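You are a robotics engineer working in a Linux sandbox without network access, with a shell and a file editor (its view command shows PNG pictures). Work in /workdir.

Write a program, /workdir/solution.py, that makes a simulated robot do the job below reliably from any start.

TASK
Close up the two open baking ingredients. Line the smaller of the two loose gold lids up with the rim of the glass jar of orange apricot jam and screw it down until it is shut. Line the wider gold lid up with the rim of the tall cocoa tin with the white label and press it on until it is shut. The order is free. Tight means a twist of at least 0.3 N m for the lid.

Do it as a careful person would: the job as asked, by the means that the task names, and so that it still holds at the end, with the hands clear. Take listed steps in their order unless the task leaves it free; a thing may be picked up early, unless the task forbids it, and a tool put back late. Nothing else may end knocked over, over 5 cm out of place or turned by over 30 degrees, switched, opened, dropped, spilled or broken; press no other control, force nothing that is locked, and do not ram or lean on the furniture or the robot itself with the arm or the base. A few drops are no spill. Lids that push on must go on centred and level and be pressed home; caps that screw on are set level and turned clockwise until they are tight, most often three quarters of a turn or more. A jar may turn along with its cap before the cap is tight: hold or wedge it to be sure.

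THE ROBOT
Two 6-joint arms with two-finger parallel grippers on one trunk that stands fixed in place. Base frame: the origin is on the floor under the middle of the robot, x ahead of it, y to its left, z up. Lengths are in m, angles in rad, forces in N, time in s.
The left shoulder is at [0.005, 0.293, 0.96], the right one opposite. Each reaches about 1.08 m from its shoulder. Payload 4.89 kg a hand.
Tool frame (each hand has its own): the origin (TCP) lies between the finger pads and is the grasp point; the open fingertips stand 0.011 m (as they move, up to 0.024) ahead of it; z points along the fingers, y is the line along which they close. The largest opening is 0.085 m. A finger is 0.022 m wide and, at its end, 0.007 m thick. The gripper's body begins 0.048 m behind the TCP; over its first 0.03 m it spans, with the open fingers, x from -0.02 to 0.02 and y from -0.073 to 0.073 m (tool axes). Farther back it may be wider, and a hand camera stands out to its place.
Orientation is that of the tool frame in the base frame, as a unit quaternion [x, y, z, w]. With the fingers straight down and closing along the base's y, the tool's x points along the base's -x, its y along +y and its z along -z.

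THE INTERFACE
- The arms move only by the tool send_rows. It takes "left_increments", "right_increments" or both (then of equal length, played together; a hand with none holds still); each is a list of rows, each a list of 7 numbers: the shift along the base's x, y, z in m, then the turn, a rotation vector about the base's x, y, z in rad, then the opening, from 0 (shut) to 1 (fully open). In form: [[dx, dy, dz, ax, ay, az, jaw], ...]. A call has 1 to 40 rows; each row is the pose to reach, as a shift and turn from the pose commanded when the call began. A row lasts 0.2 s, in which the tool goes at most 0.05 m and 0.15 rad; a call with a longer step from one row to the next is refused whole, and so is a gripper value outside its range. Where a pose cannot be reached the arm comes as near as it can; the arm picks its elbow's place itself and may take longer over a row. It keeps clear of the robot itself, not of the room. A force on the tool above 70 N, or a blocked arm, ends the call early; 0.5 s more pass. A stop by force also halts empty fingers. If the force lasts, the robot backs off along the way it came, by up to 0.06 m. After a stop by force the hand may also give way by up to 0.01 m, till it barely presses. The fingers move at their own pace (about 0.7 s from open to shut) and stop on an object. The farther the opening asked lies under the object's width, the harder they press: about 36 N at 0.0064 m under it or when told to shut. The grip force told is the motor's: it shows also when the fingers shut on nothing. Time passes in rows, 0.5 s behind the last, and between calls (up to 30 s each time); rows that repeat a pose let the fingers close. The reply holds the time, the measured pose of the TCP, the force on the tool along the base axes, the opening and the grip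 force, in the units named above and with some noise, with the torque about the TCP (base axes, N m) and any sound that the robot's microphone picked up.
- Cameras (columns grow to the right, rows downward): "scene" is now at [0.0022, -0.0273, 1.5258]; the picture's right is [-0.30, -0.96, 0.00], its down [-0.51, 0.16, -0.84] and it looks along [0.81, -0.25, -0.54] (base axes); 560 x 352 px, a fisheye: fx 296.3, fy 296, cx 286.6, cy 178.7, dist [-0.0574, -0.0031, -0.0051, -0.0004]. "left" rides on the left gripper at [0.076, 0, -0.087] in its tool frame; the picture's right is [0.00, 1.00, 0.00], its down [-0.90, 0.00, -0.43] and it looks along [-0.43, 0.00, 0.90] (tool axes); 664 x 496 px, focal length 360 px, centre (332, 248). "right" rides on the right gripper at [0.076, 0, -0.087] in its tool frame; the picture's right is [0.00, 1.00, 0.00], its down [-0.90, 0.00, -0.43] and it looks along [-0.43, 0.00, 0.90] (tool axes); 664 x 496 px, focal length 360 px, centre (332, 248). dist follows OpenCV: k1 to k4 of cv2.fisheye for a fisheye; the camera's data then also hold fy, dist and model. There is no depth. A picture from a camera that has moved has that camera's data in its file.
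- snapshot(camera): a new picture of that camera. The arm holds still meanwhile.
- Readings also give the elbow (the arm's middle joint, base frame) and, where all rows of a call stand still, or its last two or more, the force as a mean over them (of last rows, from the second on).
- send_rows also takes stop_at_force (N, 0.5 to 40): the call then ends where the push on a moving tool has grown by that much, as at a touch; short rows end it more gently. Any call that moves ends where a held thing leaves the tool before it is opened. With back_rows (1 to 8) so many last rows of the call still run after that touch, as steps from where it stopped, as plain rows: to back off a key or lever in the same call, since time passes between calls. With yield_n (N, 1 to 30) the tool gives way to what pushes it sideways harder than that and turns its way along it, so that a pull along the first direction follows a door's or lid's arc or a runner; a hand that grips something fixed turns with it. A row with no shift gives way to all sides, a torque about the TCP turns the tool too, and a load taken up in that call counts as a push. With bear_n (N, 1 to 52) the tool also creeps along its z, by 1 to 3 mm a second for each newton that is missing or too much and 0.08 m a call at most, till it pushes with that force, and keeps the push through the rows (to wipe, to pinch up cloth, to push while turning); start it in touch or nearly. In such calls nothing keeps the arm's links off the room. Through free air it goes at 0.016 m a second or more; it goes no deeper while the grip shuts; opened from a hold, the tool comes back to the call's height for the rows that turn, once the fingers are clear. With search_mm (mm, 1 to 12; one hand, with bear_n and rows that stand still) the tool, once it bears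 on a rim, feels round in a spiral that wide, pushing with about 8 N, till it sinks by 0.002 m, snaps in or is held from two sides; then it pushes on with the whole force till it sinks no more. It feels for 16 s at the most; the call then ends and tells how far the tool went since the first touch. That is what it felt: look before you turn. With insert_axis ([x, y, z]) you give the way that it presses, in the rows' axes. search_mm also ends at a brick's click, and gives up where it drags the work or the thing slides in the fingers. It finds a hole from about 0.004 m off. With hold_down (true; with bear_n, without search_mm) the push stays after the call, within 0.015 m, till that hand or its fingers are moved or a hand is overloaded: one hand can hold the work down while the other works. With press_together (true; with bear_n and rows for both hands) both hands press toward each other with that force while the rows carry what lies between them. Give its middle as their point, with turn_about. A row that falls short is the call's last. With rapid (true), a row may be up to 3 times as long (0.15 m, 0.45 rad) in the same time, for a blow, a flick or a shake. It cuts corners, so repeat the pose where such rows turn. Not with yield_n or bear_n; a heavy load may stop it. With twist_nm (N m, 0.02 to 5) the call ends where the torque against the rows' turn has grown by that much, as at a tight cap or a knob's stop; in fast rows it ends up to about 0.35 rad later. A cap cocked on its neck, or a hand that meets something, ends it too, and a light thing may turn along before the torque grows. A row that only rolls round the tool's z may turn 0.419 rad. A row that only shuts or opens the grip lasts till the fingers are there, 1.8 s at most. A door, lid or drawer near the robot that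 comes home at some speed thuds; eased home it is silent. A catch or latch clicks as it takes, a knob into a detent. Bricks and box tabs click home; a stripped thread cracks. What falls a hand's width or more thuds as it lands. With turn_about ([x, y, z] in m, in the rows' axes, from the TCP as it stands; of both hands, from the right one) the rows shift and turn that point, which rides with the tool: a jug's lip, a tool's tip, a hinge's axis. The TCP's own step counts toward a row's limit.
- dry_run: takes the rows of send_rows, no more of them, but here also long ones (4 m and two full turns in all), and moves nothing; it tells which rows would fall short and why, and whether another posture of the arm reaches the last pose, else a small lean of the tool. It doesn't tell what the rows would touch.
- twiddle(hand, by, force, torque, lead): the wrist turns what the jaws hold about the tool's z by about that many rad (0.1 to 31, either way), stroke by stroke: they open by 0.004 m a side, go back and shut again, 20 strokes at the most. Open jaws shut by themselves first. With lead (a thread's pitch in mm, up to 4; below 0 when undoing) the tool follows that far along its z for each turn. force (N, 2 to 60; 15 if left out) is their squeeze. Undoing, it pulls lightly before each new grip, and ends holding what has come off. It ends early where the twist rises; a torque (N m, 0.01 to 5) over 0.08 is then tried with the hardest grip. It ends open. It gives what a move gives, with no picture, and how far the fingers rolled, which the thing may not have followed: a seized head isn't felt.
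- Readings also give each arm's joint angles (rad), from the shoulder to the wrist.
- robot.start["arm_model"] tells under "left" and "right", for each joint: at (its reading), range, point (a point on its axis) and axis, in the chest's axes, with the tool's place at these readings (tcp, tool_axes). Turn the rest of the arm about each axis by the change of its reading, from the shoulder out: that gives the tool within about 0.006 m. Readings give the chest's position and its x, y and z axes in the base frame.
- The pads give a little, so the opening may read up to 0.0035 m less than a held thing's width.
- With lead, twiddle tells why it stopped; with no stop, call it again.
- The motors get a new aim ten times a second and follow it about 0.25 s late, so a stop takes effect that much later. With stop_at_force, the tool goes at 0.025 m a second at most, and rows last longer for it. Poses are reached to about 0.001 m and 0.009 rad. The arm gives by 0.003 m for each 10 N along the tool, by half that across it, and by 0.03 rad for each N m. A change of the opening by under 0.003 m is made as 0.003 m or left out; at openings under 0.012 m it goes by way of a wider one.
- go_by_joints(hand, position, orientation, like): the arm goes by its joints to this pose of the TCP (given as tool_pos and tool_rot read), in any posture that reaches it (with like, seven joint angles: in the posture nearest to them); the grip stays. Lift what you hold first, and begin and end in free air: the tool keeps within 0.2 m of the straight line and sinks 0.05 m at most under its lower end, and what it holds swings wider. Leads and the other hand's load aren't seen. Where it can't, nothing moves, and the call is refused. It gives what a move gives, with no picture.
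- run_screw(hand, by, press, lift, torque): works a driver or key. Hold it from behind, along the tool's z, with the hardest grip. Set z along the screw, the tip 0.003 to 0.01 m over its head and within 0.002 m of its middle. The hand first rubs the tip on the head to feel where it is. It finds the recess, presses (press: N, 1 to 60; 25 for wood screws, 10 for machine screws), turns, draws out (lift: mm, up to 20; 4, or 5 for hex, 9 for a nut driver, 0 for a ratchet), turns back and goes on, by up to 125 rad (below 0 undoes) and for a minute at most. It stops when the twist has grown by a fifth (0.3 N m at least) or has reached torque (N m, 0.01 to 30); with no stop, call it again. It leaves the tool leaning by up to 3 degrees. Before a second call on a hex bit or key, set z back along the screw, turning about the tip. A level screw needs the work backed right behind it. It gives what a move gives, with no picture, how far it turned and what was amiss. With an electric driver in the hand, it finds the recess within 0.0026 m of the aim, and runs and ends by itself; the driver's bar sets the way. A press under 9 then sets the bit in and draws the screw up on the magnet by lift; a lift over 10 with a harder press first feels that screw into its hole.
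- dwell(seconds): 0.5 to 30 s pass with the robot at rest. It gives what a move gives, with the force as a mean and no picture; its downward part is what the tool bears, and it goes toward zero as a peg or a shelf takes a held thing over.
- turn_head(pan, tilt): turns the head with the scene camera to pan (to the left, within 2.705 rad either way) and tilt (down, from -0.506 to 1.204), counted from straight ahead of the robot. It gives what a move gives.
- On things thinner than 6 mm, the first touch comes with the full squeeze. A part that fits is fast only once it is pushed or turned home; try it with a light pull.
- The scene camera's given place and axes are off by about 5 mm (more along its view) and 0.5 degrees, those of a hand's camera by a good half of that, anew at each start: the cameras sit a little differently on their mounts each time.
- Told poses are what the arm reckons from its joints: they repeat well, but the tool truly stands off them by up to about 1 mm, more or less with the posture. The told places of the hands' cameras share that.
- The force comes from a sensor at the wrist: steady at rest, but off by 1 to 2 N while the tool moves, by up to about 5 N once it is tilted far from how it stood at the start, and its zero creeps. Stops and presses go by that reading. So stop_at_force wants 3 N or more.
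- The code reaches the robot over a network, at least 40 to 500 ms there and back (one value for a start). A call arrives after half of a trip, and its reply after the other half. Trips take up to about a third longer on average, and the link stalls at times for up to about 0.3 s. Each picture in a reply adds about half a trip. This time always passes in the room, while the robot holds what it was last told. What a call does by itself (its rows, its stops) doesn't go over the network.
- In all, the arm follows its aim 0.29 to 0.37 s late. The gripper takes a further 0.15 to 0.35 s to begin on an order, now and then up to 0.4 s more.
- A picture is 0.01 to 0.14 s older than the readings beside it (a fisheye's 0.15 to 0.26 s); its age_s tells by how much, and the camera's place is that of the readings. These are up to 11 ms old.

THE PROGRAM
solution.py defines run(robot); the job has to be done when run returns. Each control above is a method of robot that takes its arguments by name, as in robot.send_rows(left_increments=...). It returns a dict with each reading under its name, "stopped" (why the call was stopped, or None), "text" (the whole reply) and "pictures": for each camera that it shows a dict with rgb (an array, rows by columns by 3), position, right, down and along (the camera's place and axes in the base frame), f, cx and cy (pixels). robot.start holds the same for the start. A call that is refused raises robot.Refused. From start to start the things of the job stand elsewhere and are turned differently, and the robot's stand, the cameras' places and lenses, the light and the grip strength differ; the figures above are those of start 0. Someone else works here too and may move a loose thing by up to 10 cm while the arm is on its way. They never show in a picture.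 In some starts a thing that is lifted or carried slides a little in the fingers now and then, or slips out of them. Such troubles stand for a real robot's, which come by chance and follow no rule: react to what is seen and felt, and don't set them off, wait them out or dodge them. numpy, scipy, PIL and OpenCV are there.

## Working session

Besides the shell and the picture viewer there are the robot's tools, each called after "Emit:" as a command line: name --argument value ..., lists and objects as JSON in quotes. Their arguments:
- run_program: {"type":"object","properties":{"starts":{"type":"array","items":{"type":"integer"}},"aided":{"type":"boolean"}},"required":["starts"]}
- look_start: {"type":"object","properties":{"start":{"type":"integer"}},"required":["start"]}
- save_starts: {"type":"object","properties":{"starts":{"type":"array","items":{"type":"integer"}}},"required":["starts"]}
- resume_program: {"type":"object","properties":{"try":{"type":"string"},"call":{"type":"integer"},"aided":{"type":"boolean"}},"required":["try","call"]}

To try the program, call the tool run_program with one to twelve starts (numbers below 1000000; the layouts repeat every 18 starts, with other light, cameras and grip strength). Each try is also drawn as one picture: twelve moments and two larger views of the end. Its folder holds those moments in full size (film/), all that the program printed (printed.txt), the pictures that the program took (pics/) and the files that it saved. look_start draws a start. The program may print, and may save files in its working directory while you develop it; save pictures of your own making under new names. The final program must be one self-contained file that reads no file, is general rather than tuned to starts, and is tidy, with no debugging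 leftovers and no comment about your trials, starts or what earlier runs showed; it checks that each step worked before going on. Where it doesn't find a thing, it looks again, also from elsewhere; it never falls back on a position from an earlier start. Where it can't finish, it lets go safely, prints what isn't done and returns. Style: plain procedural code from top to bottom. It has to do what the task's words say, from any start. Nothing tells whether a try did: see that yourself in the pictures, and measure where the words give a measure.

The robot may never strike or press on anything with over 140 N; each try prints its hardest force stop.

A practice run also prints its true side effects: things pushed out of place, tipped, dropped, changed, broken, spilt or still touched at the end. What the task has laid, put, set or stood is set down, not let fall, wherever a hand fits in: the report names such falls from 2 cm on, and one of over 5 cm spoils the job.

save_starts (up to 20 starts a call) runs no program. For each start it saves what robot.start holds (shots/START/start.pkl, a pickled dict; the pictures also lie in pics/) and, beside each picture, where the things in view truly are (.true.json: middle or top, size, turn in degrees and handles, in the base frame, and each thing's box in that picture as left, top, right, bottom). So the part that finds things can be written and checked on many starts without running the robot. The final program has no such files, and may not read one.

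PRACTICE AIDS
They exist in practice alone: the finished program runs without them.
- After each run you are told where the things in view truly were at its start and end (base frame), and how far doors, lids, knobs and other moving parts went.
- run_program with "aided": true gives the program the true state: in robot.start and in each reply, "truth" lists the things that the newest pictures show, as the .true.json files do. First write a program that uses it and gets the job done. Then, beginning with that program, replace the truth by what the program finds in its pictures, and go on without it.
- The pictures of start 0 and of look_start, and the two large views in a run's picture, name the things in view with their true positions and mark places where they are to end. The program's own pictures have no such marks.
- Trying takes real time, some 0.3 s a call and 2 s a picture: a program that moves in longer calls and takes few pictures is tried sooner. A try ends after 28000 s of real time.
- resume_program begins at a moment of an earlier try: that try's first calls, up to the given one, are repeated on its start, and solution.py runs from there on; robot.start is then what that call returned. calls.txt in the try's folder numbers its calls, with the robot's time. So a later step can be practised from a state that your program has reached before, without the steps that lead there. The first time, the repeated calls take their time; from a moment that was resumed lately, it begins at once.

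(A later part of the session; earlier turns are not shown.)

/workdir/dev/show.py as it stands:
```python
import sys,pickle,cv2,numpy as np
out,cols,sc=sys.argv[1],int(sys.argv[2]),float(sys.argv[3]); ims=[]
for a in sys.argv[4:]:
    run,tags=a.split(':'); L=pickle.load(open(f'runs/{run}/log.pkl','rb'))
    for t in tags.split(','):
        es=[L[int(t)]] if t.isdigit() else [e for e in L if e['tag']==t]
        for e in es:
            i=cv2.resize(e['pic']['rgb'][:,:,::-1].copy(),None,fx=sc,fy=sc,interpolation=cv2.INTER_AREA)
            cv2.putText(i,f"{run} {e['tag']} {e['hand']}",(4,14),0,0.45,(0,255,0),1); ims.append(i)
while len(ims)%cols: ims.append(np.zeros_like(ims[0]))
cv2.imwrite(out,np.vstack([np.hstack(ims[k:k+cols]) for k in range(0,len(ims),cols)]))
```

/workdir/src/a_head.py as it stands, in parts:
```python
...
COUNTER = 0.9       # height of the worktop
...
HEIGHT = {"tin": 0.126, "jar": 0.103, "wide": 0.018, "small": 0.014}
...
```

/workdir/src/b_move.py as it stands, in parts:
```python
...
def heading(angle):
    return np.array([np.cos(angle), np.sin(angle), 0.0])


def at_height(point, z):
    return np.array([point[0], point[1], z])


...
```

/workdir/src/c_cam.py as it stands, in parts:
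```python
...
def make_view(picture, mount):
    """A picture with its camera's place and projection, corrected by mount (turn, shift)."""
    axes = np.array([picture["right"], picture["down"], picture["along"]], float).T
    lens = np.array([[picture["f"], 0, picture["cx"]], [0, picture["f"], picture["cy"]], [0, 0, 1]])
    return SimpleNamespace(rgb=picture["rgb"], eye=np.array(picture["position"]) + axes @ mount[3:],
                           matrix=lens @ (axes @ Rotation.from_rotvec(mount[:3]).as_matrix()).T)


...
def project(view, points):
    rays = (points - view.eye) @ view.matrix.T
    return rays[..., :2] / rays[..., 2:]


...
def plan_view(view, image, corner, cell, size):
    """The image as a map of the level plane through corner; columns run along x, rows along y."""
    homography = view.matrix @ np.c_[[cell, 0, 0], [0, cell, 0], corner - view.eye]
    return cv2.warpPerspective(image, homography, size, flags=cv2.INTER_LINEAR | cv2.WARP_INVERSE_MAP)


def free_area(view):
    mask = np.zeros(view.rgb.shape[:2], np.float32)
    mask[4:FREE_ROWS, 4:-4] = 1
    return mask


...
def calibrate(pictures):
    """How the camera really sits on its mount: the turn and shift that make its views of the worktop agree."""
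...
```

Emit:
run_program --starts '[18,19,20,22,25,28,30,31,32,33,34,35]' --aided true

```text
start 18: the program ran to its end; ended at 90 s after 48 calls; force stops 0; side effects: none; picture: runs/014_start18/film.png
truly, at the start (base frame, m): apricot jam jar middle [0.775, -0.369, 0.951], turned 165.0 degrees; cocoa tin middle [0.78, 0.02, 0.963], turned -90.0 degrees; lid middle [0.68, 0.13, 0.909], turned -90.0 degrees; lid middle [0.67, -0.04, 0.907], turned -90.0 degrees
truly, at the end (base frame, m): apricot jam jar middle [0.775, -0.369, 0.951], turned 165.0 degrees; cocoa tin middle [0.78, 0.02, 0.963], turned -90.0 degrees
truly, parts that move: top drawer slides from 0 (shut) to 475 (open) mm: 0 at the start, 0 to 0 on the way, 0 at the end

start 19: the program ran to its end; ended at 100 s after 48 calls; force stops 0; side effects: none; picture: runs/014_start19/film.png
truly, at the start (base frame, m): apricot jam jar middle [0.598, -0.276, 0.951], turned -135.0 degrees; cocoa tin middle [0.563, -0.157, 0.963], turned 131.0 degrees; lid middle [0.62, -0.04, 0.907], turned -90.0 degrees; lid middle [0.63, 0.13, 0.909], turned -90.0 degrees
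truly, at the end (base frame, m): apricot jam jar middle [0.598, -0.276, 0.951], turned -135.0 degrees; cocoa tin middle [0.563, -0.157, 0.963], turned 131.0 degrees; lid middle [0.63, 0.13, 0.909], turned -90.0 degrees
truly, parts that move: top drawer slides from 0 (shut) to 475 (open) mm: 0 at the start, 0 to 0 on the way, 0 at the end

start 20: the program ran to its end; ended at 99 s after 48 calls; force stops 0; side effects: none; picture: runs/014_start20/film.png
truly, at the start (base frame, m): apricot jam jar middle [0.641, -0.208, 0.951], turned -17.0 degrees; cocoa tin middle [0.73, -0.03, 0.963], turned -90.0 degrees; lid middle [0.63, 0.08, 0.909], turned -90.0 degrees; lid middle [0.62, -0.09, 0.907], turned -90.0 degrees; side plate middle [0.858, 0.229, 0.916], turned -70.0 degrees; side plate middle [0.858, 0.23, 0.91], turned -90.0 degrees
truly, at the end (base frame, m): apricot jam jar middle [0.641, -0.208, 0.951], turned -17.0 degrees; cocoa tin middle [0.73, -0.03, 0.963], turned -90.0 degrees
truly, parts that move: top drawer slides from 0 (shut) to 475 (open) mm: 0 at the start, 0 to 0 on the way, 0 at the end

start 22: the program ran to its end; ended at 87 s after 48 calls; force stops 0; side effects: none; picture: runs/014_start22/film.png
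truly, at the start (base frame, m): apricot jam jar middle [0.824, -0.192, 0.951], turned -13.0 degrees; cocoa tin middle [0.83, 0.02, 0.963], turned -90.0 degrees; lid middle [0.72, -0.04, 0.907], turned -90.0 degrees
truly, at the end (base frame, m): apricot jam jar middle [0.824, -0.192, 0.951], turned -13.0 degrees; cocoa tin middle [0.83, 0.02, 0.963], turned -90.0 degrees
truly, parts that move: top drawer slides from 0 (shut) to 475 (open) mm: 0 at the start, 0 to 0 on the way, 0 at the end

start 25: the program ran to its end; ended at 92 s after 48 calls; force stops 0; side effects: none; picture: runs/014_start25/film.png
truly, at the start (base frame, m): apricot jam jar middle [0.631, -0.337, 0.951], turned 178.0 degrees; cocoa tin middle [0.83, -0.03, 0.963], turned -90.0 degrees
truly, at the end (base frame, m): apricot jam jar middle [0.631, -0.337, 0.951], turned 178.0 degrees; cocoa tin middle [0.83, -0.03, 0.963], turned -90.0 degrees
truly, parts that move: top drawer slides from 0 (shut) to 475 (open) mm: 0 at the start, 0 to 0 on the way, 0 at the end

start 28: the program ran to its end; ended at 90 s after 48 calls; force stops 0; side effects: none; picture: runs/014_start28/film.png
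truly, at the start (base frame, m): apricot jam jar middle [0.649, -0.259, 0.951], turned -12.0 degrees; cocoa tin middle [0.837, -0.158, 0.963], turned -113.0 degrees; lid middle [0.72, -0.04, 0.907], turned -90.0 degrees
truly, at the end (base frame, m): apricot jam jar middle [0.649, -0.259, 0.951], turned -12.0 degrees; cocoa tin middle [0.837, -0.158, 0.963], turned -113.0 degrees
truly, parts that move: top drawer slides from 0 (shut) to 475 (open) mm: 0 at the start, 0 to 0 on the way, 0 at the end

start 30: the program ran to its end; ended at 98 s after 49 calls; force stops 0; side effects: none; picture: runs/014_start30/film.png
truly, at the start (base frame, m): apricot jam jar middle [0.684, -0.411, 0.951], turned 30.0 degrees; cocoa tin middle [0.759, -0.036, 0.963], turned -103.0 degrees
truly, at the end (base frame, m): apricot jam jar middle [0.684, -0.411, 0.951], turned 30.0 degrees; cocoa tin middle [0.759, -0.036, 0.963], turned -103.0 degrees
truly, parts that move: top drawer slides from 0 (shut) to 475 (open) mm: 0 at the start, 0 to 0 on the way, 0 at the end

start 31: the program ran to its end; ended at 120 s after 48 calls; force stops 0; side effects: none; picture: runs/014_start31/film.png
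truly, at the start (base frame, m): apricot jam jar middle [0.663, -0.336, 0.951], turned 153.0 degrees; cocoa tin middle [0.733, 0.233, 0.963], turned -80.0 degrees; lid middle [0.72, -0.04, 0.907], turned -90.0 degrees; lid middle [0.73, 0.13, 0.909], turned -90.0 degrees
truly, at the end (base frame, m): apricot jam jar middle [0.663, -0.336, 0.951], turned 153.0 degrees; cocoa tin middle [0.733, 0.233, 0.963], turned -80.0 degrees
truly, parts that move: top drawer slides from 0 (shut) to 475 (open) mm: 0 at the start, 0 to 0 on the way, 0 at the end

start 32: the program ran to its end; ended at 108 s after 48 calls; force stops 0; side effects: none; picture: runs/014_start32/film.png
truly, at the start (base frame, m): apricot jam jar middle [0.595, -0.154, 0.951], turned 93.0 degrees; cocoa tin middle [0.73, 0.02, 0.963], turned -90.0 degrees; lid middle [0.63, 0.13, 0.909], turned -90.0 degrees; lid middle [0.62, -0.04, 0.907], turned -90.0 degrees
truly, at the end (base frame, m): apricot jam jar middle [0.595, -0.154, 0.951], turned 93.0 degrees; cocoa tin middle [0.73, 0.02, 0.963], turned -90.0 degrees; lid middle [0.63, 0.13, 0.909], turned -90.0 degrees
truly, parts that move: top drawer slides from 0 (shut) to 475 (open) mm: 0 at the start, 0 to 0 on the way, 0 at the end

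start 33: the program ran to its end; ended at 118 s after 48 calls; force stops 0; side effects: none; picture: runs/014_start33/film.png
truly, at the start (base frame, m): apricot jam jar middle [0.703, -0.286, 0.951], turned -150.0 degrees; cocoa tin middle [0.743, -0.168, 0.963], turned -148.0 degrees; lid middle [0.68, 0.13, 0.909], turned -90.0 degrees; lid middle [0.67, -0.04, 0.907], turned -90.0 degrees
truly, at the end (base frame, m): apricot jam jar middle [0.703, -0.286, 0.951], turned -150.0 degrees; cocoa tin middle [0.743, -0.168, 0.963], turned -148.0 degrees
truly, parts that move: top drawer slides from 0 (shut) to 475 (open) mm: 0 at the start, 0 to 0 on the way, 0 at the end

start 34: the program ran to its end; ended at 110 s after 48 calls; force stops 0; side effects: none; picture: runs/014_start34/film.png
truly, at the start (base frame, m): apricot jam jar middle [0.648, -0.144, 0.951], turned 24.0 degrees; cocoa tin middle [0.804, -0.101, 0.963], turned 179.0 degrees; lid middle [0.73, 0.13, 0.909], turned -90.0 degrees; lid middle [0.72, -0.04, 0.907], turned -90.0 degrees
truly, at the end (base frame, m): apricot jam jar middle [0.648, -0.144, 0.951], turned 24.0 degrees; cocoa tin middle [0.804, -0.101, 0.963], turned 179.0 degrees
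truly, parts that move: top drawer slides from 0 (shut) to 475 (open) mm: 0 at the start, 0 to 0 on the way, 0 at the end

start 35: the program ran to its end; ended at 94 s after 48 calls; force stops 0; side effects: none; picture: runs/014_start35/film.png
truly, at the start (base frame, m): apricot jam jar middle [0.679, -0.263, 0.951], turned -98.0 degrees; cocoa tin middle [0.78, 0.02, 0.963], turned -90.0 degrees; lid middle [0.68, 0.13, 0.909], turned -90.0 degrees; lid middle [0.67, -0.04, 0.907], turned -90.0 degrees
truly, at the end (base frame, m): apricot jam jar middle [0.679, -0.263, 0.951], turned -98.0 degrees; cocoa tin middle [0.78, 0.02, 0.963], turned -90.0 degrees
truly, parts that move: top drawer slides from 0 (shut) to 475 (open) mm: 0 at the start, 0 to 0 on the way, 0 at the end
```

```bash
cd /workdir; python dev/show.py m.png 6 0.45 014_start19:12,14,16,18,20,21 014_start28:12,13,14,16,18,19 014_start31:12,14,16,17,18,19 014_start31:0,1,2,3,4,5 014_start19:6,7,8,9,10,11; sed -n 1,16p runs/014_start19/log.txt | cut -c1-170
```

```text
#1 t1.7 go<travel<park r  p[0.4199, -0.4001, 1.1997] F[0.1, 0.3, 0.3] M[-0.04, 0.01, -0.01] w0.0851/0.0 
#2 t5.1 go<travel<survey l  p[0.6804, 0.2005, 1.1996] F[0.2, 0.4, 0.1] M[-0.04, 0.04, 0.0] w0.0851/0.1 
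#3 pic0 survey
#4 t8.7 go<travel<survey l  p[0.6799, 0.1998, 1.2005] F[0.0, 0.3, 0.1] M[-0.02, -0.01, 0.0] w0.0851/0.0 
#5 pic1 survey
#6 t12.3 go<travel<survey l  p[0.6794, 0.1992, 1.2] F[0.3, 0.2, 0.6] M[-0.02, 0.06, -0.01] w0.0851/0.1 
#7 pic2 survey
#8 t14.7 go<travel<survey l  p[0.68, 0.0201, 1.1996] F[0.4, 0.2, -0.1] M[0.0, 0.06, -0.02] w0.0851/0.1 
#9 pic3 survey
#10 t18.3 go<travel<survey l  p[0.6804, 0.0202, 1.2003] F[0.2, -0.1, -0.3] M[0.01, 0.02, -0.01] w0.0851/0.1 
#11 pic4 survey
#12 t21.9 go<travel<survey l  p[0.6801, 0.02, 1.1998] F[0.1, -0.2, 0.3] M[0.05, 0.0, -0.01] w0.0851/0.1 
#13 pic5 survey
#14 t25.6 go<travel<park l  p[0.4197, 0.3997, 1.2001] F[0.5, -0.1, 0.2] M[0.05, 0.06, 0.0] w0.0851/0.1 
#15 t29.1 go<travel<survey r  p[0.6802, -0.3402, 1.2001] F[-0.6, -0.5, 0.0] M[0.06, -0.1, 0.0] w0.0851/0.0 
#16 pic6 survey
```

View /workdir/m.png

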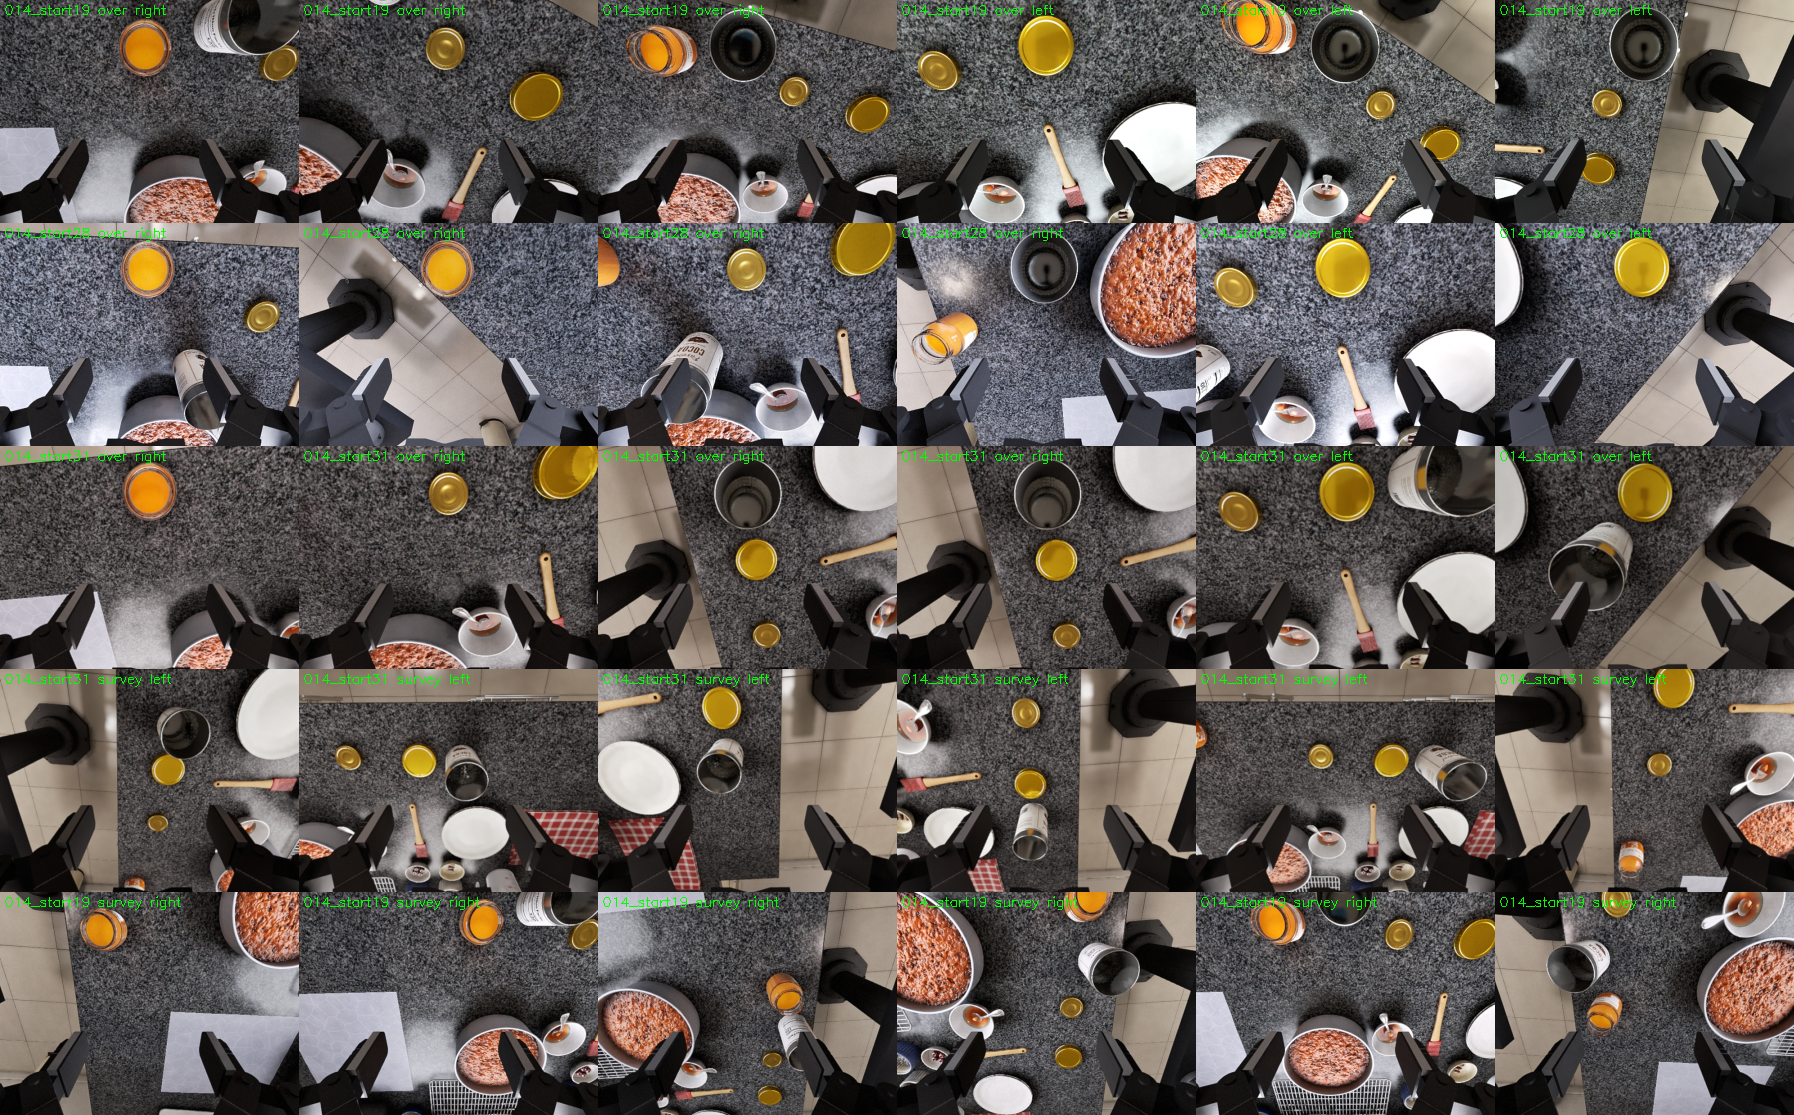

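```bash
cd /workdir; cat > src/d_find.py <<'E'
# ---------------------------------------------------------------- finding the things

MAP_CORNER, MAP_CELL, MAP_SIZE = np.array([0.40, -0.66]), 0.0015, (440, 800)
CIRCLE = {"tin": (0.0385, 0.126), "jar": (0.0355, 0.068), "wide": (0.040, 0.018), "small": (0.0297, 0.014)}


def yellowness(rgb):
    rgb = rgb.astype(np.float32)
    return (rgb[..., 1] - rgb[..., 2]) / (rgb.max(axis=-1) + 20)


def circle_map(view, name):
    """For each place on the map, how well the view shows the thing's circle there, from 0 to 1."""
    radius, height = CIRCLE[name]
    corner = at_height(MAP_CORNER, COUNTER + height)
    colour = yellowness(view.rgb)
    image = np.sqrt(view.rgb.mean(axis=2, dtype=np.float32) / 255) if name == "tin" else np.clip(colour, 0, 0.4)
    image, free, warm = (plan_view(view, layer, corner, MAP_CELL, MAP_SIZE)
                         for layer in (image, free_area(view), np.float32(colour > 0.18)))
    slope = cv2.Sobel(image, -1, 1, 0, scale=1 / 8) + 1j * cv2.Sobel(image, -1, 0, 1, scale=1 / 8)
    edges = cv2.blur(np.dstack([(slope**2).real, (slope**2).imag, np.abs(slope)**2]), (2, 2), anchor=(0, 0))
    edges = edges[..., :2] / (edges[..., 2:] + 0.02**2) * free[..., None]
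    steps = np.arange(-32, 33) * MAP_CELL
    offset = steps + 1j * steps[:, None] + (1 + 1j) * MAP_CELL / 2
    ring = np.exp(-0.5 * ((np.abs(offset) - radius) / 0.001)**2)
    ring, disc = ring / ring.sum(), np.abs(offset) < 0.8 * radius
    turn = ring * np.exp(2j * np.angle(offset))
    roundness = cv2.filter2D(edges[..., 0], -1, turn.real) + cv2.filter2D(edges[..., 1], -1, turn.imag)
    fill = cv2.filter2D(warm, -1, disc / disc.sum())
    return np.maximum(roundness, 0) * (1 - fill if name == "tin" else np.minimum(1, 2 * fill))


def find(views, name, taken):
    """The place where most views agree on the thing, away from the places taken, and how well they do."""
    score = np.sort([circle_map(view, name) for view in views], axis=0)[-3:].mean(axis=0)
    places = MAP_CORNER + MAP_CELL * np.dstack(np.meshgrid(*map(np.arange, MAP_SIZE)))
    for place in taken:
        score[np.linalg.norm(places - place[:2], axis=2) < 0.05] = 0
    best = np.unravel_index(score.argmax(), score.shape)
    return at_height(places[best], COUNTER + HEIGHT[name]), score[best]


E
cat > dev/off.py <<'E'
import pickle,os,sys,glob,time
import numpy as np,cv2
src=''.join(open(f).read() for f in sorted(glob.glob('/workdir/src/*.py')))
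exec(compile(src,'core','exec'))
def load(run):
    L=pickle.load(open(f'/workdir/runs/{run}/log.pkl','rb'))
    f=f'/workdir/runs/{run}/mount.pkl'
    if not os.path.exists(f):
        pickle.dump({h:calibrate([e['pic'] for e in L if e['hand']==h and e['tag'].startswith('survey')][:6]) for h in('left','right')},open(f,'wb'))
    M=pickle.load(open(f,'rb'))
    for e in L: e['v']=make_view(e['pic']  ,M[e['hand']])
    return L
R14=[f'014_start{s}' for s in(18,19,20,22,25,28,30,31,32,33,34,35)]
R11=[f'011_start{s}' for s in(1,2,3,5,6,7,8,9,11,12,13)]
E
cat > dev/t4.py <<'E'
exec(open('/workdir/dev/off.py').read())
for run in R14:
    L=load(run); V=[e['v'] for e in L if e['tag'].startswith('survey')]; T=L[-1]['truth']; s=run[-2:]; t=time.time()
    for n in('tin','jar','wide','small'):
        p,sc=find(V,n,[]); q,sc2=find(V,n,[p])
        s+=f" | {n} {np.round((p-T[n]['centre'])[:2]*1e3).astype(int)} {sc:.2f} / {sc2:.2f} {np.round(q[:2],2)}"
    print(s,round(time.time()-t))
E
python dev/t4.py
```

```text
18 | tin [ 0 -1] 0.70 / 0.24 [ 0.86 -0.04] | jar [-5  1] 0.58 / 0.48 [0.68 0.13] | wide [-3  0] 0.81 / 0.34 [ 0.8 -0.4] | small [-3  1] 0.85 / 0.37 [0.68 0.14] 7
19 | tin [-1  0] 0.68 / 0.23 [ 0.83 -0.04] | jar [0 3] 0.63 / 0.47 [0.64 0.13] | wide [-2  2] 0.80 / 0.44 [ 0.6  -0.27] | small [-2  3] 0.84 / 0.43 [ 0.58 -0.28] 7
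20 | tin [0 0] 0.86 / 0.28 [ 0.83 -0.08] | jar [0 1] 0.58 / 0.45 [0.64 0.08] | wide [0 0] 0.86 / 0.38 [ 0.64 -0.21] | small [-1  1] 0.90 / 0.45 [ 0.64 -0.21] 7
22 | tin [-1 -1] 0.56 / 0.21 [0.53 0.09] | jar [-103  319] 0.52 / 0.43 [ 0.83 -0.2 ] | wide [-3  0] 0.78 / 0.30 [ 0.84 -0.19] | small [-2  1] 0.90 / 0.38 [0.73 0.14] 7
25 | tin [-1  0] 0.70 / 0.20 [0.52 0.08] | jar [3 1] 0.64 / 0.46 [0.72 0.08] | wide [-3  0] 0.78 / 0.45 [ 0.63 -0.34] | small [-2  0] 0.87 / 0.44 [ 0.64 -0.34] 7
28 | tin [0 1] 0.60 / 0.21 [ 0.91 -0.  ] | jar [2 1] 0.62 / 0.46 [0.72 0.13] | wide [-1  2] 0.78 / 0.44 [ 0.65 -0.26] | small [-2  1] 0.88 / 0.56 [ 0.64 -0.26] 7
30 | tin [-1  0] 0.72 / 0.24 [ 0.86 -0.08] | jar [-1 -2] 0.64 / 0.48 [0.68 0.08] | wide [-1  1] 0.82 / 0.50 [ 0.68 -0.41] | small [-1  0] 0.87 / 0.39 [ 0.68 -0.4 ] 7
31 | tin [2 1] 0.90 / 0.19 [ 0.9 -0. ] | jar [-2  5] 0.64 / 0.49 [0.72 0.13] | wide [-3  2] 0.75 / 0.44 [ 0.66 -0.34] | small [-2  1] 0.85 / 0.39 [ 0.66 -0.33] 7
32 | tin [-1 -1] 0.86 / 0.26 [ 0.83 -0.04] | jar [-1  0] 0.71 / 0.51 [0.64 0.13] | wide [-2  0] 0.85 / 0.48 [ 0.59 -0.15] | small [-2  1] 0.89 / 0.41 [ 0.59 -0.16] 7
33 | tin [1 0] 0.86 / 0.23 [ 0.86 -0.04] | jar [2 2] 0.62 / 0.50 [0.68 0.13] | wide [-3 -1] 0.80 / 0.45 [ 0.71 -0.29] | small [-3  0] 0.88 / 0.50 [ 0.71 -0.29] 7
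34 | tin [ 0 -1] 0.69 / 0.20 [ 0.91 -0.01] | jar [-1 -4] 0.60 / 0.51 [0.72 0.13] | wide [-3  0] 0.83 / 0.40 [ 0.65 -0.12] | small [-3  1] 0.89 / 0.43 [ 0.65 -0.14] 7
35 | tin [ 0 -1] 0.71 / 0.21 [ 0.86 -0.04] | jar [0 1] 0.66 / 0.54 [0.68 0.13] | wide [-3 -1] 0.78 / 0.52 [ 0.68 -0.26] | small [-3  0] 0.87 / 0.57 [ 0.68 -0.26] 7
```

```bash
cd /workdir; cat > dev/t5.py <<'E'
exec(open('/workdir/dev/off.py').read())
D={n:[] for n in('wide','small','jar','cake')}
for run in R14+R11:
    L=load(run); row=run[-7:]
    for n in D:
        H=[]
        for e in L:
            if not e['tag'].startswith('survey'): continue
            T=[x for x in L if x['tag'].startswith('survey')][-1]['truth']
            c=at_height(T[n]['centre'],0.9+CIRCLE[n][1]) if n!='cake' else at_height(np.array(T['small']['centre'])+[0.29,-0.15,0],0.95)
            P=c+np.random.randn(300,3)*[.009,.009,0]; px=project(e['v'],P).astype(int)
            if not(px.min()>0 and px[:,0].max()<664 and px[:,1].max()<300): continue
            q=e['v'].rgb[px[:,1],px[:,0]].astype(float); y=yellowness(q); q=q[y>.18]
            if len(q)>100: H.append((np.median((q[:,0]-q[:,1])/(q[:,0]-q[:,2]+1)),np.median(y)))
        if H: H=np.array(H); row+=f" {n} {H[:,0].min():.2f}-{H[:,0].max():.2f} y{H[:,1].min():.2f}-{H[:,1].max():.2f}"
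    print(row)
E
python dev/t5.py
```

```text
start18 wide 0.20-0.33 y0.57-0.64 small 0.30-0.39 y0.43-0.45 jar 0.26-0.35 y0.48-0.55
start19 wide 0.23-0.31 y0.58-0.64 small 0.29-0.35 y0.43-0.46 jar 0.37-0.39 y0.53-0.55
start20 wide 0.15-0.23 y0.62-0.66 small 0.25-0.31 y0.41-0.42 jar 0.18-0.26 y0.47-0.55
start22 wide 0.15-0.31 y0.58-0.63 small 0.23-0.38 y0.41-0.43 jar 0.26-0.38 y0.26-0.48
start25 wide 0.16-0.26 y0.61-0.65 small 0.25-0.32 y0.44-0.46 jar 0.28-0.33 y0.57-0.64
start28 wide 0.12-0.25 y0.61-0.65 small 0.22-0.31 y0.40-0.43 jar 0.28-0.28 y0.54-0.58
start30 wide 0.28-0.33 y0.57-0.59 small 0.36-0.39 y0.40-0.42 jar 0.37-0.45 y0.42-0.55
start31 wide 0.19-0.32 y0.57-0.65 small 0.31-0.37 y0.42-0.44 jar 0.39-0.45 y0.47-0.53
start32 wide 0.23-0.28 y0.59-0.61 small 0.32-0.36 y0.40-0.42 jar 0.21-0.31 y0.47-0.52
start33 wide 0.18-0.27 y0.61-0.64 small 0.22-0.31 y0.44-0.45 jar 0.25-0.26 y0.39-0.42
start34 wide 0.15-0.27 y0.59-0.63 small 0.30-0.34 y0.38-0.42 jar 0.36-0.39 y0.50-0.56
start35 wide 0.24-0.30 y0.58-0.62 small 0.32-0.34 y0.42-0.43 jar 0.39-0.41 y0.50-0.52
_start1 wide 0.17-0.32 y0.58-0.67 small 0.29-0.37 y0.44-0.46 jar 0.30-0.32 y0.58-0.60 cake 0.64-0.66 y0.16-0.17
_start2 wide 0.18-0.28 y0.60-0.66 small 0.31-0.34 y0.43-0.43 jar 0.28-0.28 y0.58-0.58
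_start3 wide 0.19-0.25 y0.62-0.64 small 0.31-0.32 y0.41-0.42 jar 0.26-0.26 y0.52-0.58
_start5 wide 0.26-0.27 y0.61-0.61 small 0.31-0.32 y0.44-0.46 jar 0.34-0.34 y0.57-0.57
_start6 wide 0.24-0.28 y0.60-0.62 small 0.37-0.37 y0.42-0.43 jar 0.10-0.30 y0.46-0.55
_start7 wide 0.20-0.23 y0.63-0.64 small 0.32-0.35 y0.42-0.42 jar 0.33-0.35 y0.54-0.57
_start8 wide 0.19-0.30 y0.58-0.63 small 0.33-0.35 y0.42-0.44 jar 0.40-0.41 y0.48-0.51
_start9 wide 0.23-0.25 y0.61-0.63 small 0.35-0.35 y0.42-0.43 jar 0.28-0.31 y0.58-0.60
start11 wide 0.27-0.28 y0.60-0.61 small 0.32-0.34 y0.43-0.44 jar 0.34-0.38 y0.50-0.54
start12 wide 0.18-0.24 y0.63-0.66 small 0.32-0.35 y0.43-0.44 jar 0.30-0.30 y0.52-0.52
start13 wide 0.14-0.21 y0.63-0.65 small 0.28-0.31 y0.41-0.41 jar 0.35-0.36 y0.54-0.56
```

```bash
cd /workdir; cat > src/e_fit.py <<'E'
# ---------------------------------------------------------------- measuring closely

SPOKES = np.array([heading(a) for a in np.arange(90) * np.pi / 45])
MOUTH = {"tin": np.arange(0.0370, 0.0400, 0.0003), "jar": np.arange(0.0235, 0.0300, 0.0003)}
LID_SHAPE = {"wide": (0.0398, 0.0405, 0.0340), "small": (0.0295, 0.0302, 0.0244)}   # top, skirt and groove radius


def sample(view, image, points):
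    pixels = project(view, points).astype(np.float32).reshape(len(points), -1, 2)
    values = cv2.remap(image, pixels, None, cv2.INTER_LINEAR, borderMode=cv2.BORDER_REPLICATE)
    return values.reshape(points.shape[:-1] + image.shape[2:])


def climb(score, spans, steps):
    """The offsets, within about spans, at which score(offsets, blur) peaks, searched on ever finer grids."""
    steps = np.array(steps, float)
    grid = np.array(list(itertools.product(*(np.arange(-round(a / b), round(a / b) + 1) for a, b in zip(spans, steps)))))
    best = np.zeros(len(steps))
    for blur in (1.0, 0.6, 0.35, 0.35, 0.35):
        trials = best + grid * steps
        scores = np.concatenate([score(part, 0.001 * blur) for part in np.array_split(trials, len(trials) // 500 + 1)])
        best = trials[scores.argmax()]
        grid, steps = np.array(list(itertools.product(range(-2, 3), repeat=len(steps)))), steps / 2
    return best, scores.max()


def fit_mouth(view, name, guess):
    """Middle of the tin's or jar's mouth seen from above, where its rings are concentric, and how clear they are."""
    image = np.sqrt(view.rgb.astype(np.float32) / 255)

    def score(offsets, blur):
        middles = guess + np.c_[offsets, np.zeros(len(offsets))]
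        inner, outer = (sample(view, image, middles[:, None, None] + (MOUTH[name][:, None, None] + gap) * SPOKES)
                        for gap in (-blur, blur))
        return (np.tanh((outer - inner) / 0.08).mean(axis=2)**2).mean(axis=(1, 2))

    offset, quality = climb(score, (0.009, 0.009), (0.001, 0.001))
    return guess + np.r_[offset, 0], quality


def lid_score(view, name, images, tops, frames, blur):
    """How well the view shows the lid's outline and groove, for each trial pose (middle of its top, axes)."""
    top_radius, skirt_radius, groove_radius = LID_SHAPE[name]
    colour, shade = images
    spokes = SPOKES @ frames.transpose(0, 2, 1)
    tops, axes = tops[:, None], frames[:, None, :, 2]
    facing = ((view.eye - tops) * spokes).sum(axis=2, keepdims=True) > skirt_radius
    outline = tops + np.where(facing, skirt_radius * spokes - HEIGHT[name] * axes, top_radius * spokes)
    edge = sample(view, colour, outline - blur * spokes) - sample(view, colour, outline + blur * spokes)
    inner, groove, outer = (sample(view, shade, tops + (groove_radius + gap) * spokes) for gap in (-0.0017, 0, 0.0017))
    line = np.minimum(np.linalg.norm(groove - inner, axis=2), np.linalg.norm(groove - outer, axis=2))
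    return np.tanh(edge / 0.15).mean(axis=1), np.tanh(line / 0.15).mean(axis=1)


def lid_images(view):
    return np.clip(yellowness(view.rgb), 0, 0.4), np.sqrt(view.rgb.astype(np.float32) / 255)


def fit_lying_lid(view, name, guess):
    """Middle of the top of a lid that lies level near guess, and how clear its outline is."""
    images = lid_images(view)

    def score(offsets, blur):
        tops = guess + np.c_[offsets, np.zeros(len(offsets))]
        return lid_score(view, name, images, tops, np.tile(np.eye(3), (len(tops), 1, 1)), blur)[0]

    offset, quality = climb(score, (0.012, 0.012), (0.001, 0.001))
    return guess + np.r_[offset, 0], quality


def fit_held_lid(view, name, pos, rot):
    """Where the lid sits between the fingers: its top's middle in tool axes, the hand's tilt
    that brings it level, and how clearly it shows."""
    images = lid_images(view)
    rest = np.array([0, 0, 0.002])

    def score(offsets, blur):
        tops = pos + rot.apply(rest + offsets[:, :3])
        frames = (rot * Rotation.from_euler("Y", np.pi + offsets[:, 3:])).as_matrix()
        outline, groove = lid_score(view, name, images, tops, frames, blur)
        return outline + 0.4 * groove

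    offset, quality = climb(score, (0.015, 0, 0.024, 0.48), (0.0015, 0.0005, 0.0015, 0.08))
    return rest + offset[:3], offset[3], quality


E
cat > dev/t6.py <<'E'
exec(open('/workdir/dev/off.py').read())
for run in R14:
    L=load(run); T=L[-1]['truth']; s=run[-2:]
    for n in('tin','jar','wide','small'):
        s+=f' | {n}'
        c=at_height(T[n]['centre'],0.9+HEIGHT[n])
        for e in L:
            if e['tag']!='over' : continue
            px=project(e['v'],c)
            if np.hypot(*(px-[332,102]))>25: continue
            p,q=(fit_mouth if n in MOUTH else fit_lying_lid)(e['v'],n,c+[.004,-.003,0])
            s+=f" {e['hand'][0]}({(p-c)[0]*1e3:.1f},{(p-c)[1]*1e3:.1f}){q:.2f}"
    print(s)
E
time python dev/t6.py
```

```text
18 | tin r(0.1,-0.6)0.57 r(0.4,-0.9)0.55 l(-0.8,0.6)0.54 l(-0.8,0.4)0.54 | jar r(-0.4,0.2)0.20 r(-0.3,-0.8)0.19 | wide l(-1.6,0.8)0.54 l(-2.8,0.5)0.55 | small r(-1.4,0.2)0.52 r(-1.4,-0.6)0.52
19 | tin r(-0.9,0.4)0.61 r(-0.8,-0.1)0.61 l(-0.7,1.5)0.59 l(-0.9,1.1)0.60 | jar r(-1.5,0.8)0.15 r(-1.0,-0.1)0.15 | wide l(-2.1,1.9)0.60 l(-2.9,1.3)0.61 | small r(-2.8,0.2)0.57 r(-2.4,-0.3)0.56
20 | tin r(0.6,0.9)0.48 r(0.3,0.5)0.49 l(1.2,0.9)0.54 l(1.2,0.7)0.55 | jar r(-0.1,1.3)0.28 r(0.1,0.6)0.25 | wide l(-0.5,0.0)0.65 l(-0.7,0.6)0.62 | small r(-1.2,1.4)0.64 r(-0.7,1.2)0.65
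22 | tin r(1.2,-0.6)0.46 r(1.1,-0.7)0.48 l(-0.2,-0.5)0.55 l(-0.1,-0.4)0.56 | jar r(0.9,-0.4)0.29 r(0.4,-0.9)0.31 | wide l(-1.2,0.0)0.61 l(-1.8,-0.1)0.63 | small r(-0.4,-0.2)0.59 r(0.0,-0.3)0.55
25 | tin r(1.1,-1.0)0.58 r(0.8,-1.3)0.60 l(0.4,-0.6)0.58 l(0.2,-0.7)0.62 | jar r(0.7,-0.5)0.26 r(-0.2,-1.1)0.23 | wide l(-1.2,-0.3)0.62 l(-1.2,-0.4)0.61 | small r(-0.6,-0.1)0.58 r(-0.8,-0.9)0.62
28 | tin r(0.7,0.4)0.64 r(0.9,0.4)0.65 l(0.4,1.3)0.58 l(0.6,1.5)0.58 | jar r(0.2,1.1)0.25 r(0.4,0.3)0.22 | wide l(0.1,1.7)0.64 l(-0.9,1.1)0.62 | small r(-0.4,0.9)0.64 r(-0.8,0.2)0.66
30 | tin r(-0.1,0.4)0.56 r(0.0,0.0)0.58 l(-0.7,0.3)0.54 l(-0.7,0.1)0.55 | jar r(-0.2,0.6)0.30 r(-0.4,0.1)0.31 | wide l(-1.1,1.0)0.57 l(-2.0,0.5)0.56 | small r(-1.6,0.9)0.59 r(-1.6,0.2)0.60
31 | tin r(0.5,-0.2)0.67 r(0.8,-0.1)0.65 l(0.9,0.9)0.67 l(0.4,0.3)0.67 | jar r(-0.5,0.4)0.20 r(-0.3,-0.1)0.20 | wide l(-0.8,1.1)0.51 l(-1.2,0.8)0.51 | small r(-1.1,0.3)0.56 r(-1.5,-0.3)0.59
32 | tin r(0.0,-0.6)0.54 r(0.1,-0.9)0.55 l(0.2,0.5)0.55 l(-0.2,0.2)0.55 | jar r(-0.2,-0.4)0.21 r(-0.5,-0.5)0.20 | wide l(-1.4,0.2)0.63 l(-1.8,0.4)0.63 | small r(-1.1,-0.6)0.57 r(-1.6,-0.7)0.58
33 | tin r(0.4,0.7)0.54 r(0.4,-0.1)0.53 l(-0.6,-0.6)0.57 l(-0.3,-0.6)0.60 | jar r(-0.1,0.6)0.24 r(0.2,-0.1)0.20 | wide l(-1.4,-0.4)0.55 l(-1.9,-0.8)0.52 | small r(-1.4,0.4)0.59 r(-1.0,0.0)0.58
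34 | tin r(0.1,-0.8)0.65 r(-0.1,-0.6)0.64 l(-1.1,0.1)0.60 l(-1.0,-0.2)0.61 | jar r(-0.5,-0.6)0.24 r(-1.1,-0.4)0.18 | wide l(-2.2,0.4)0.71 l(-2.4,-0.1)0.69 | small r(-1.6,-0.9)0.63 r(-1.6,-0.8)0.67
35 | tin r(0.6,-0.1)0.55 r(0.2,-0.4)0.55 l(-0.2,-1.1)0.63 l(-0.3,-1.0)0.63 | jar r(-0.6,0.1)0.24 r(-0.1,-0.1)0.22 | wide l(-1.1,-0.4)0.56 l(-1.3,-0.7)0.54 | small r(-1.5,-0.1)0.63 r(-1.5,-0.4)0.63
real	0m9.245s
user	0m9.178s
sys	0m0.651s
```

```bash
cd /workdir; cat > dev/t7.py <<'E'
exec(open('/workdir/dev/off.py').read())
rows=[]
for run,n in (('014_start18','wide'),('014_start19','small'),('014_start34','wide')):
    L=load(run); T=L[-1]['truth']; c=at_height(T[n]['centre'],0.9+HEIGHT[n]); row=[]
    for e in L:
        if e['tag']!='over' or np.hypot(*(project(e['v'],c)-[332,102]))>25: continue
        v=e['v']; p,q=fit_lying_lid(v,n,c); cell=0.00025; N=420; cor=c-np.array([1,1,0])*cell*N/2
        for I in (v.rgb[:,:,::-1].copy(),cv2.cvtColor(np.clip(yellowness(v.rgb)*400+30,0,255).astype(np.uint8),cv2.COLOR_GRAY2BGR)):
            I=plan_view(v,I,cor,cell,(N,N))
            for s in SPOKES[::2]:
                cv2.circle(I,tuple(((p+LID_SHAPE[n][0]*s-cor)[:2]/cell).round().astype(int)),1,(0,0,255),-1)
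            row.append(I)
    rows.append(np.hstack(row))
cv2.imwrite('m.png',np.vstack(rows))
E
python dev/t7.py
```

```text
(no output)
```

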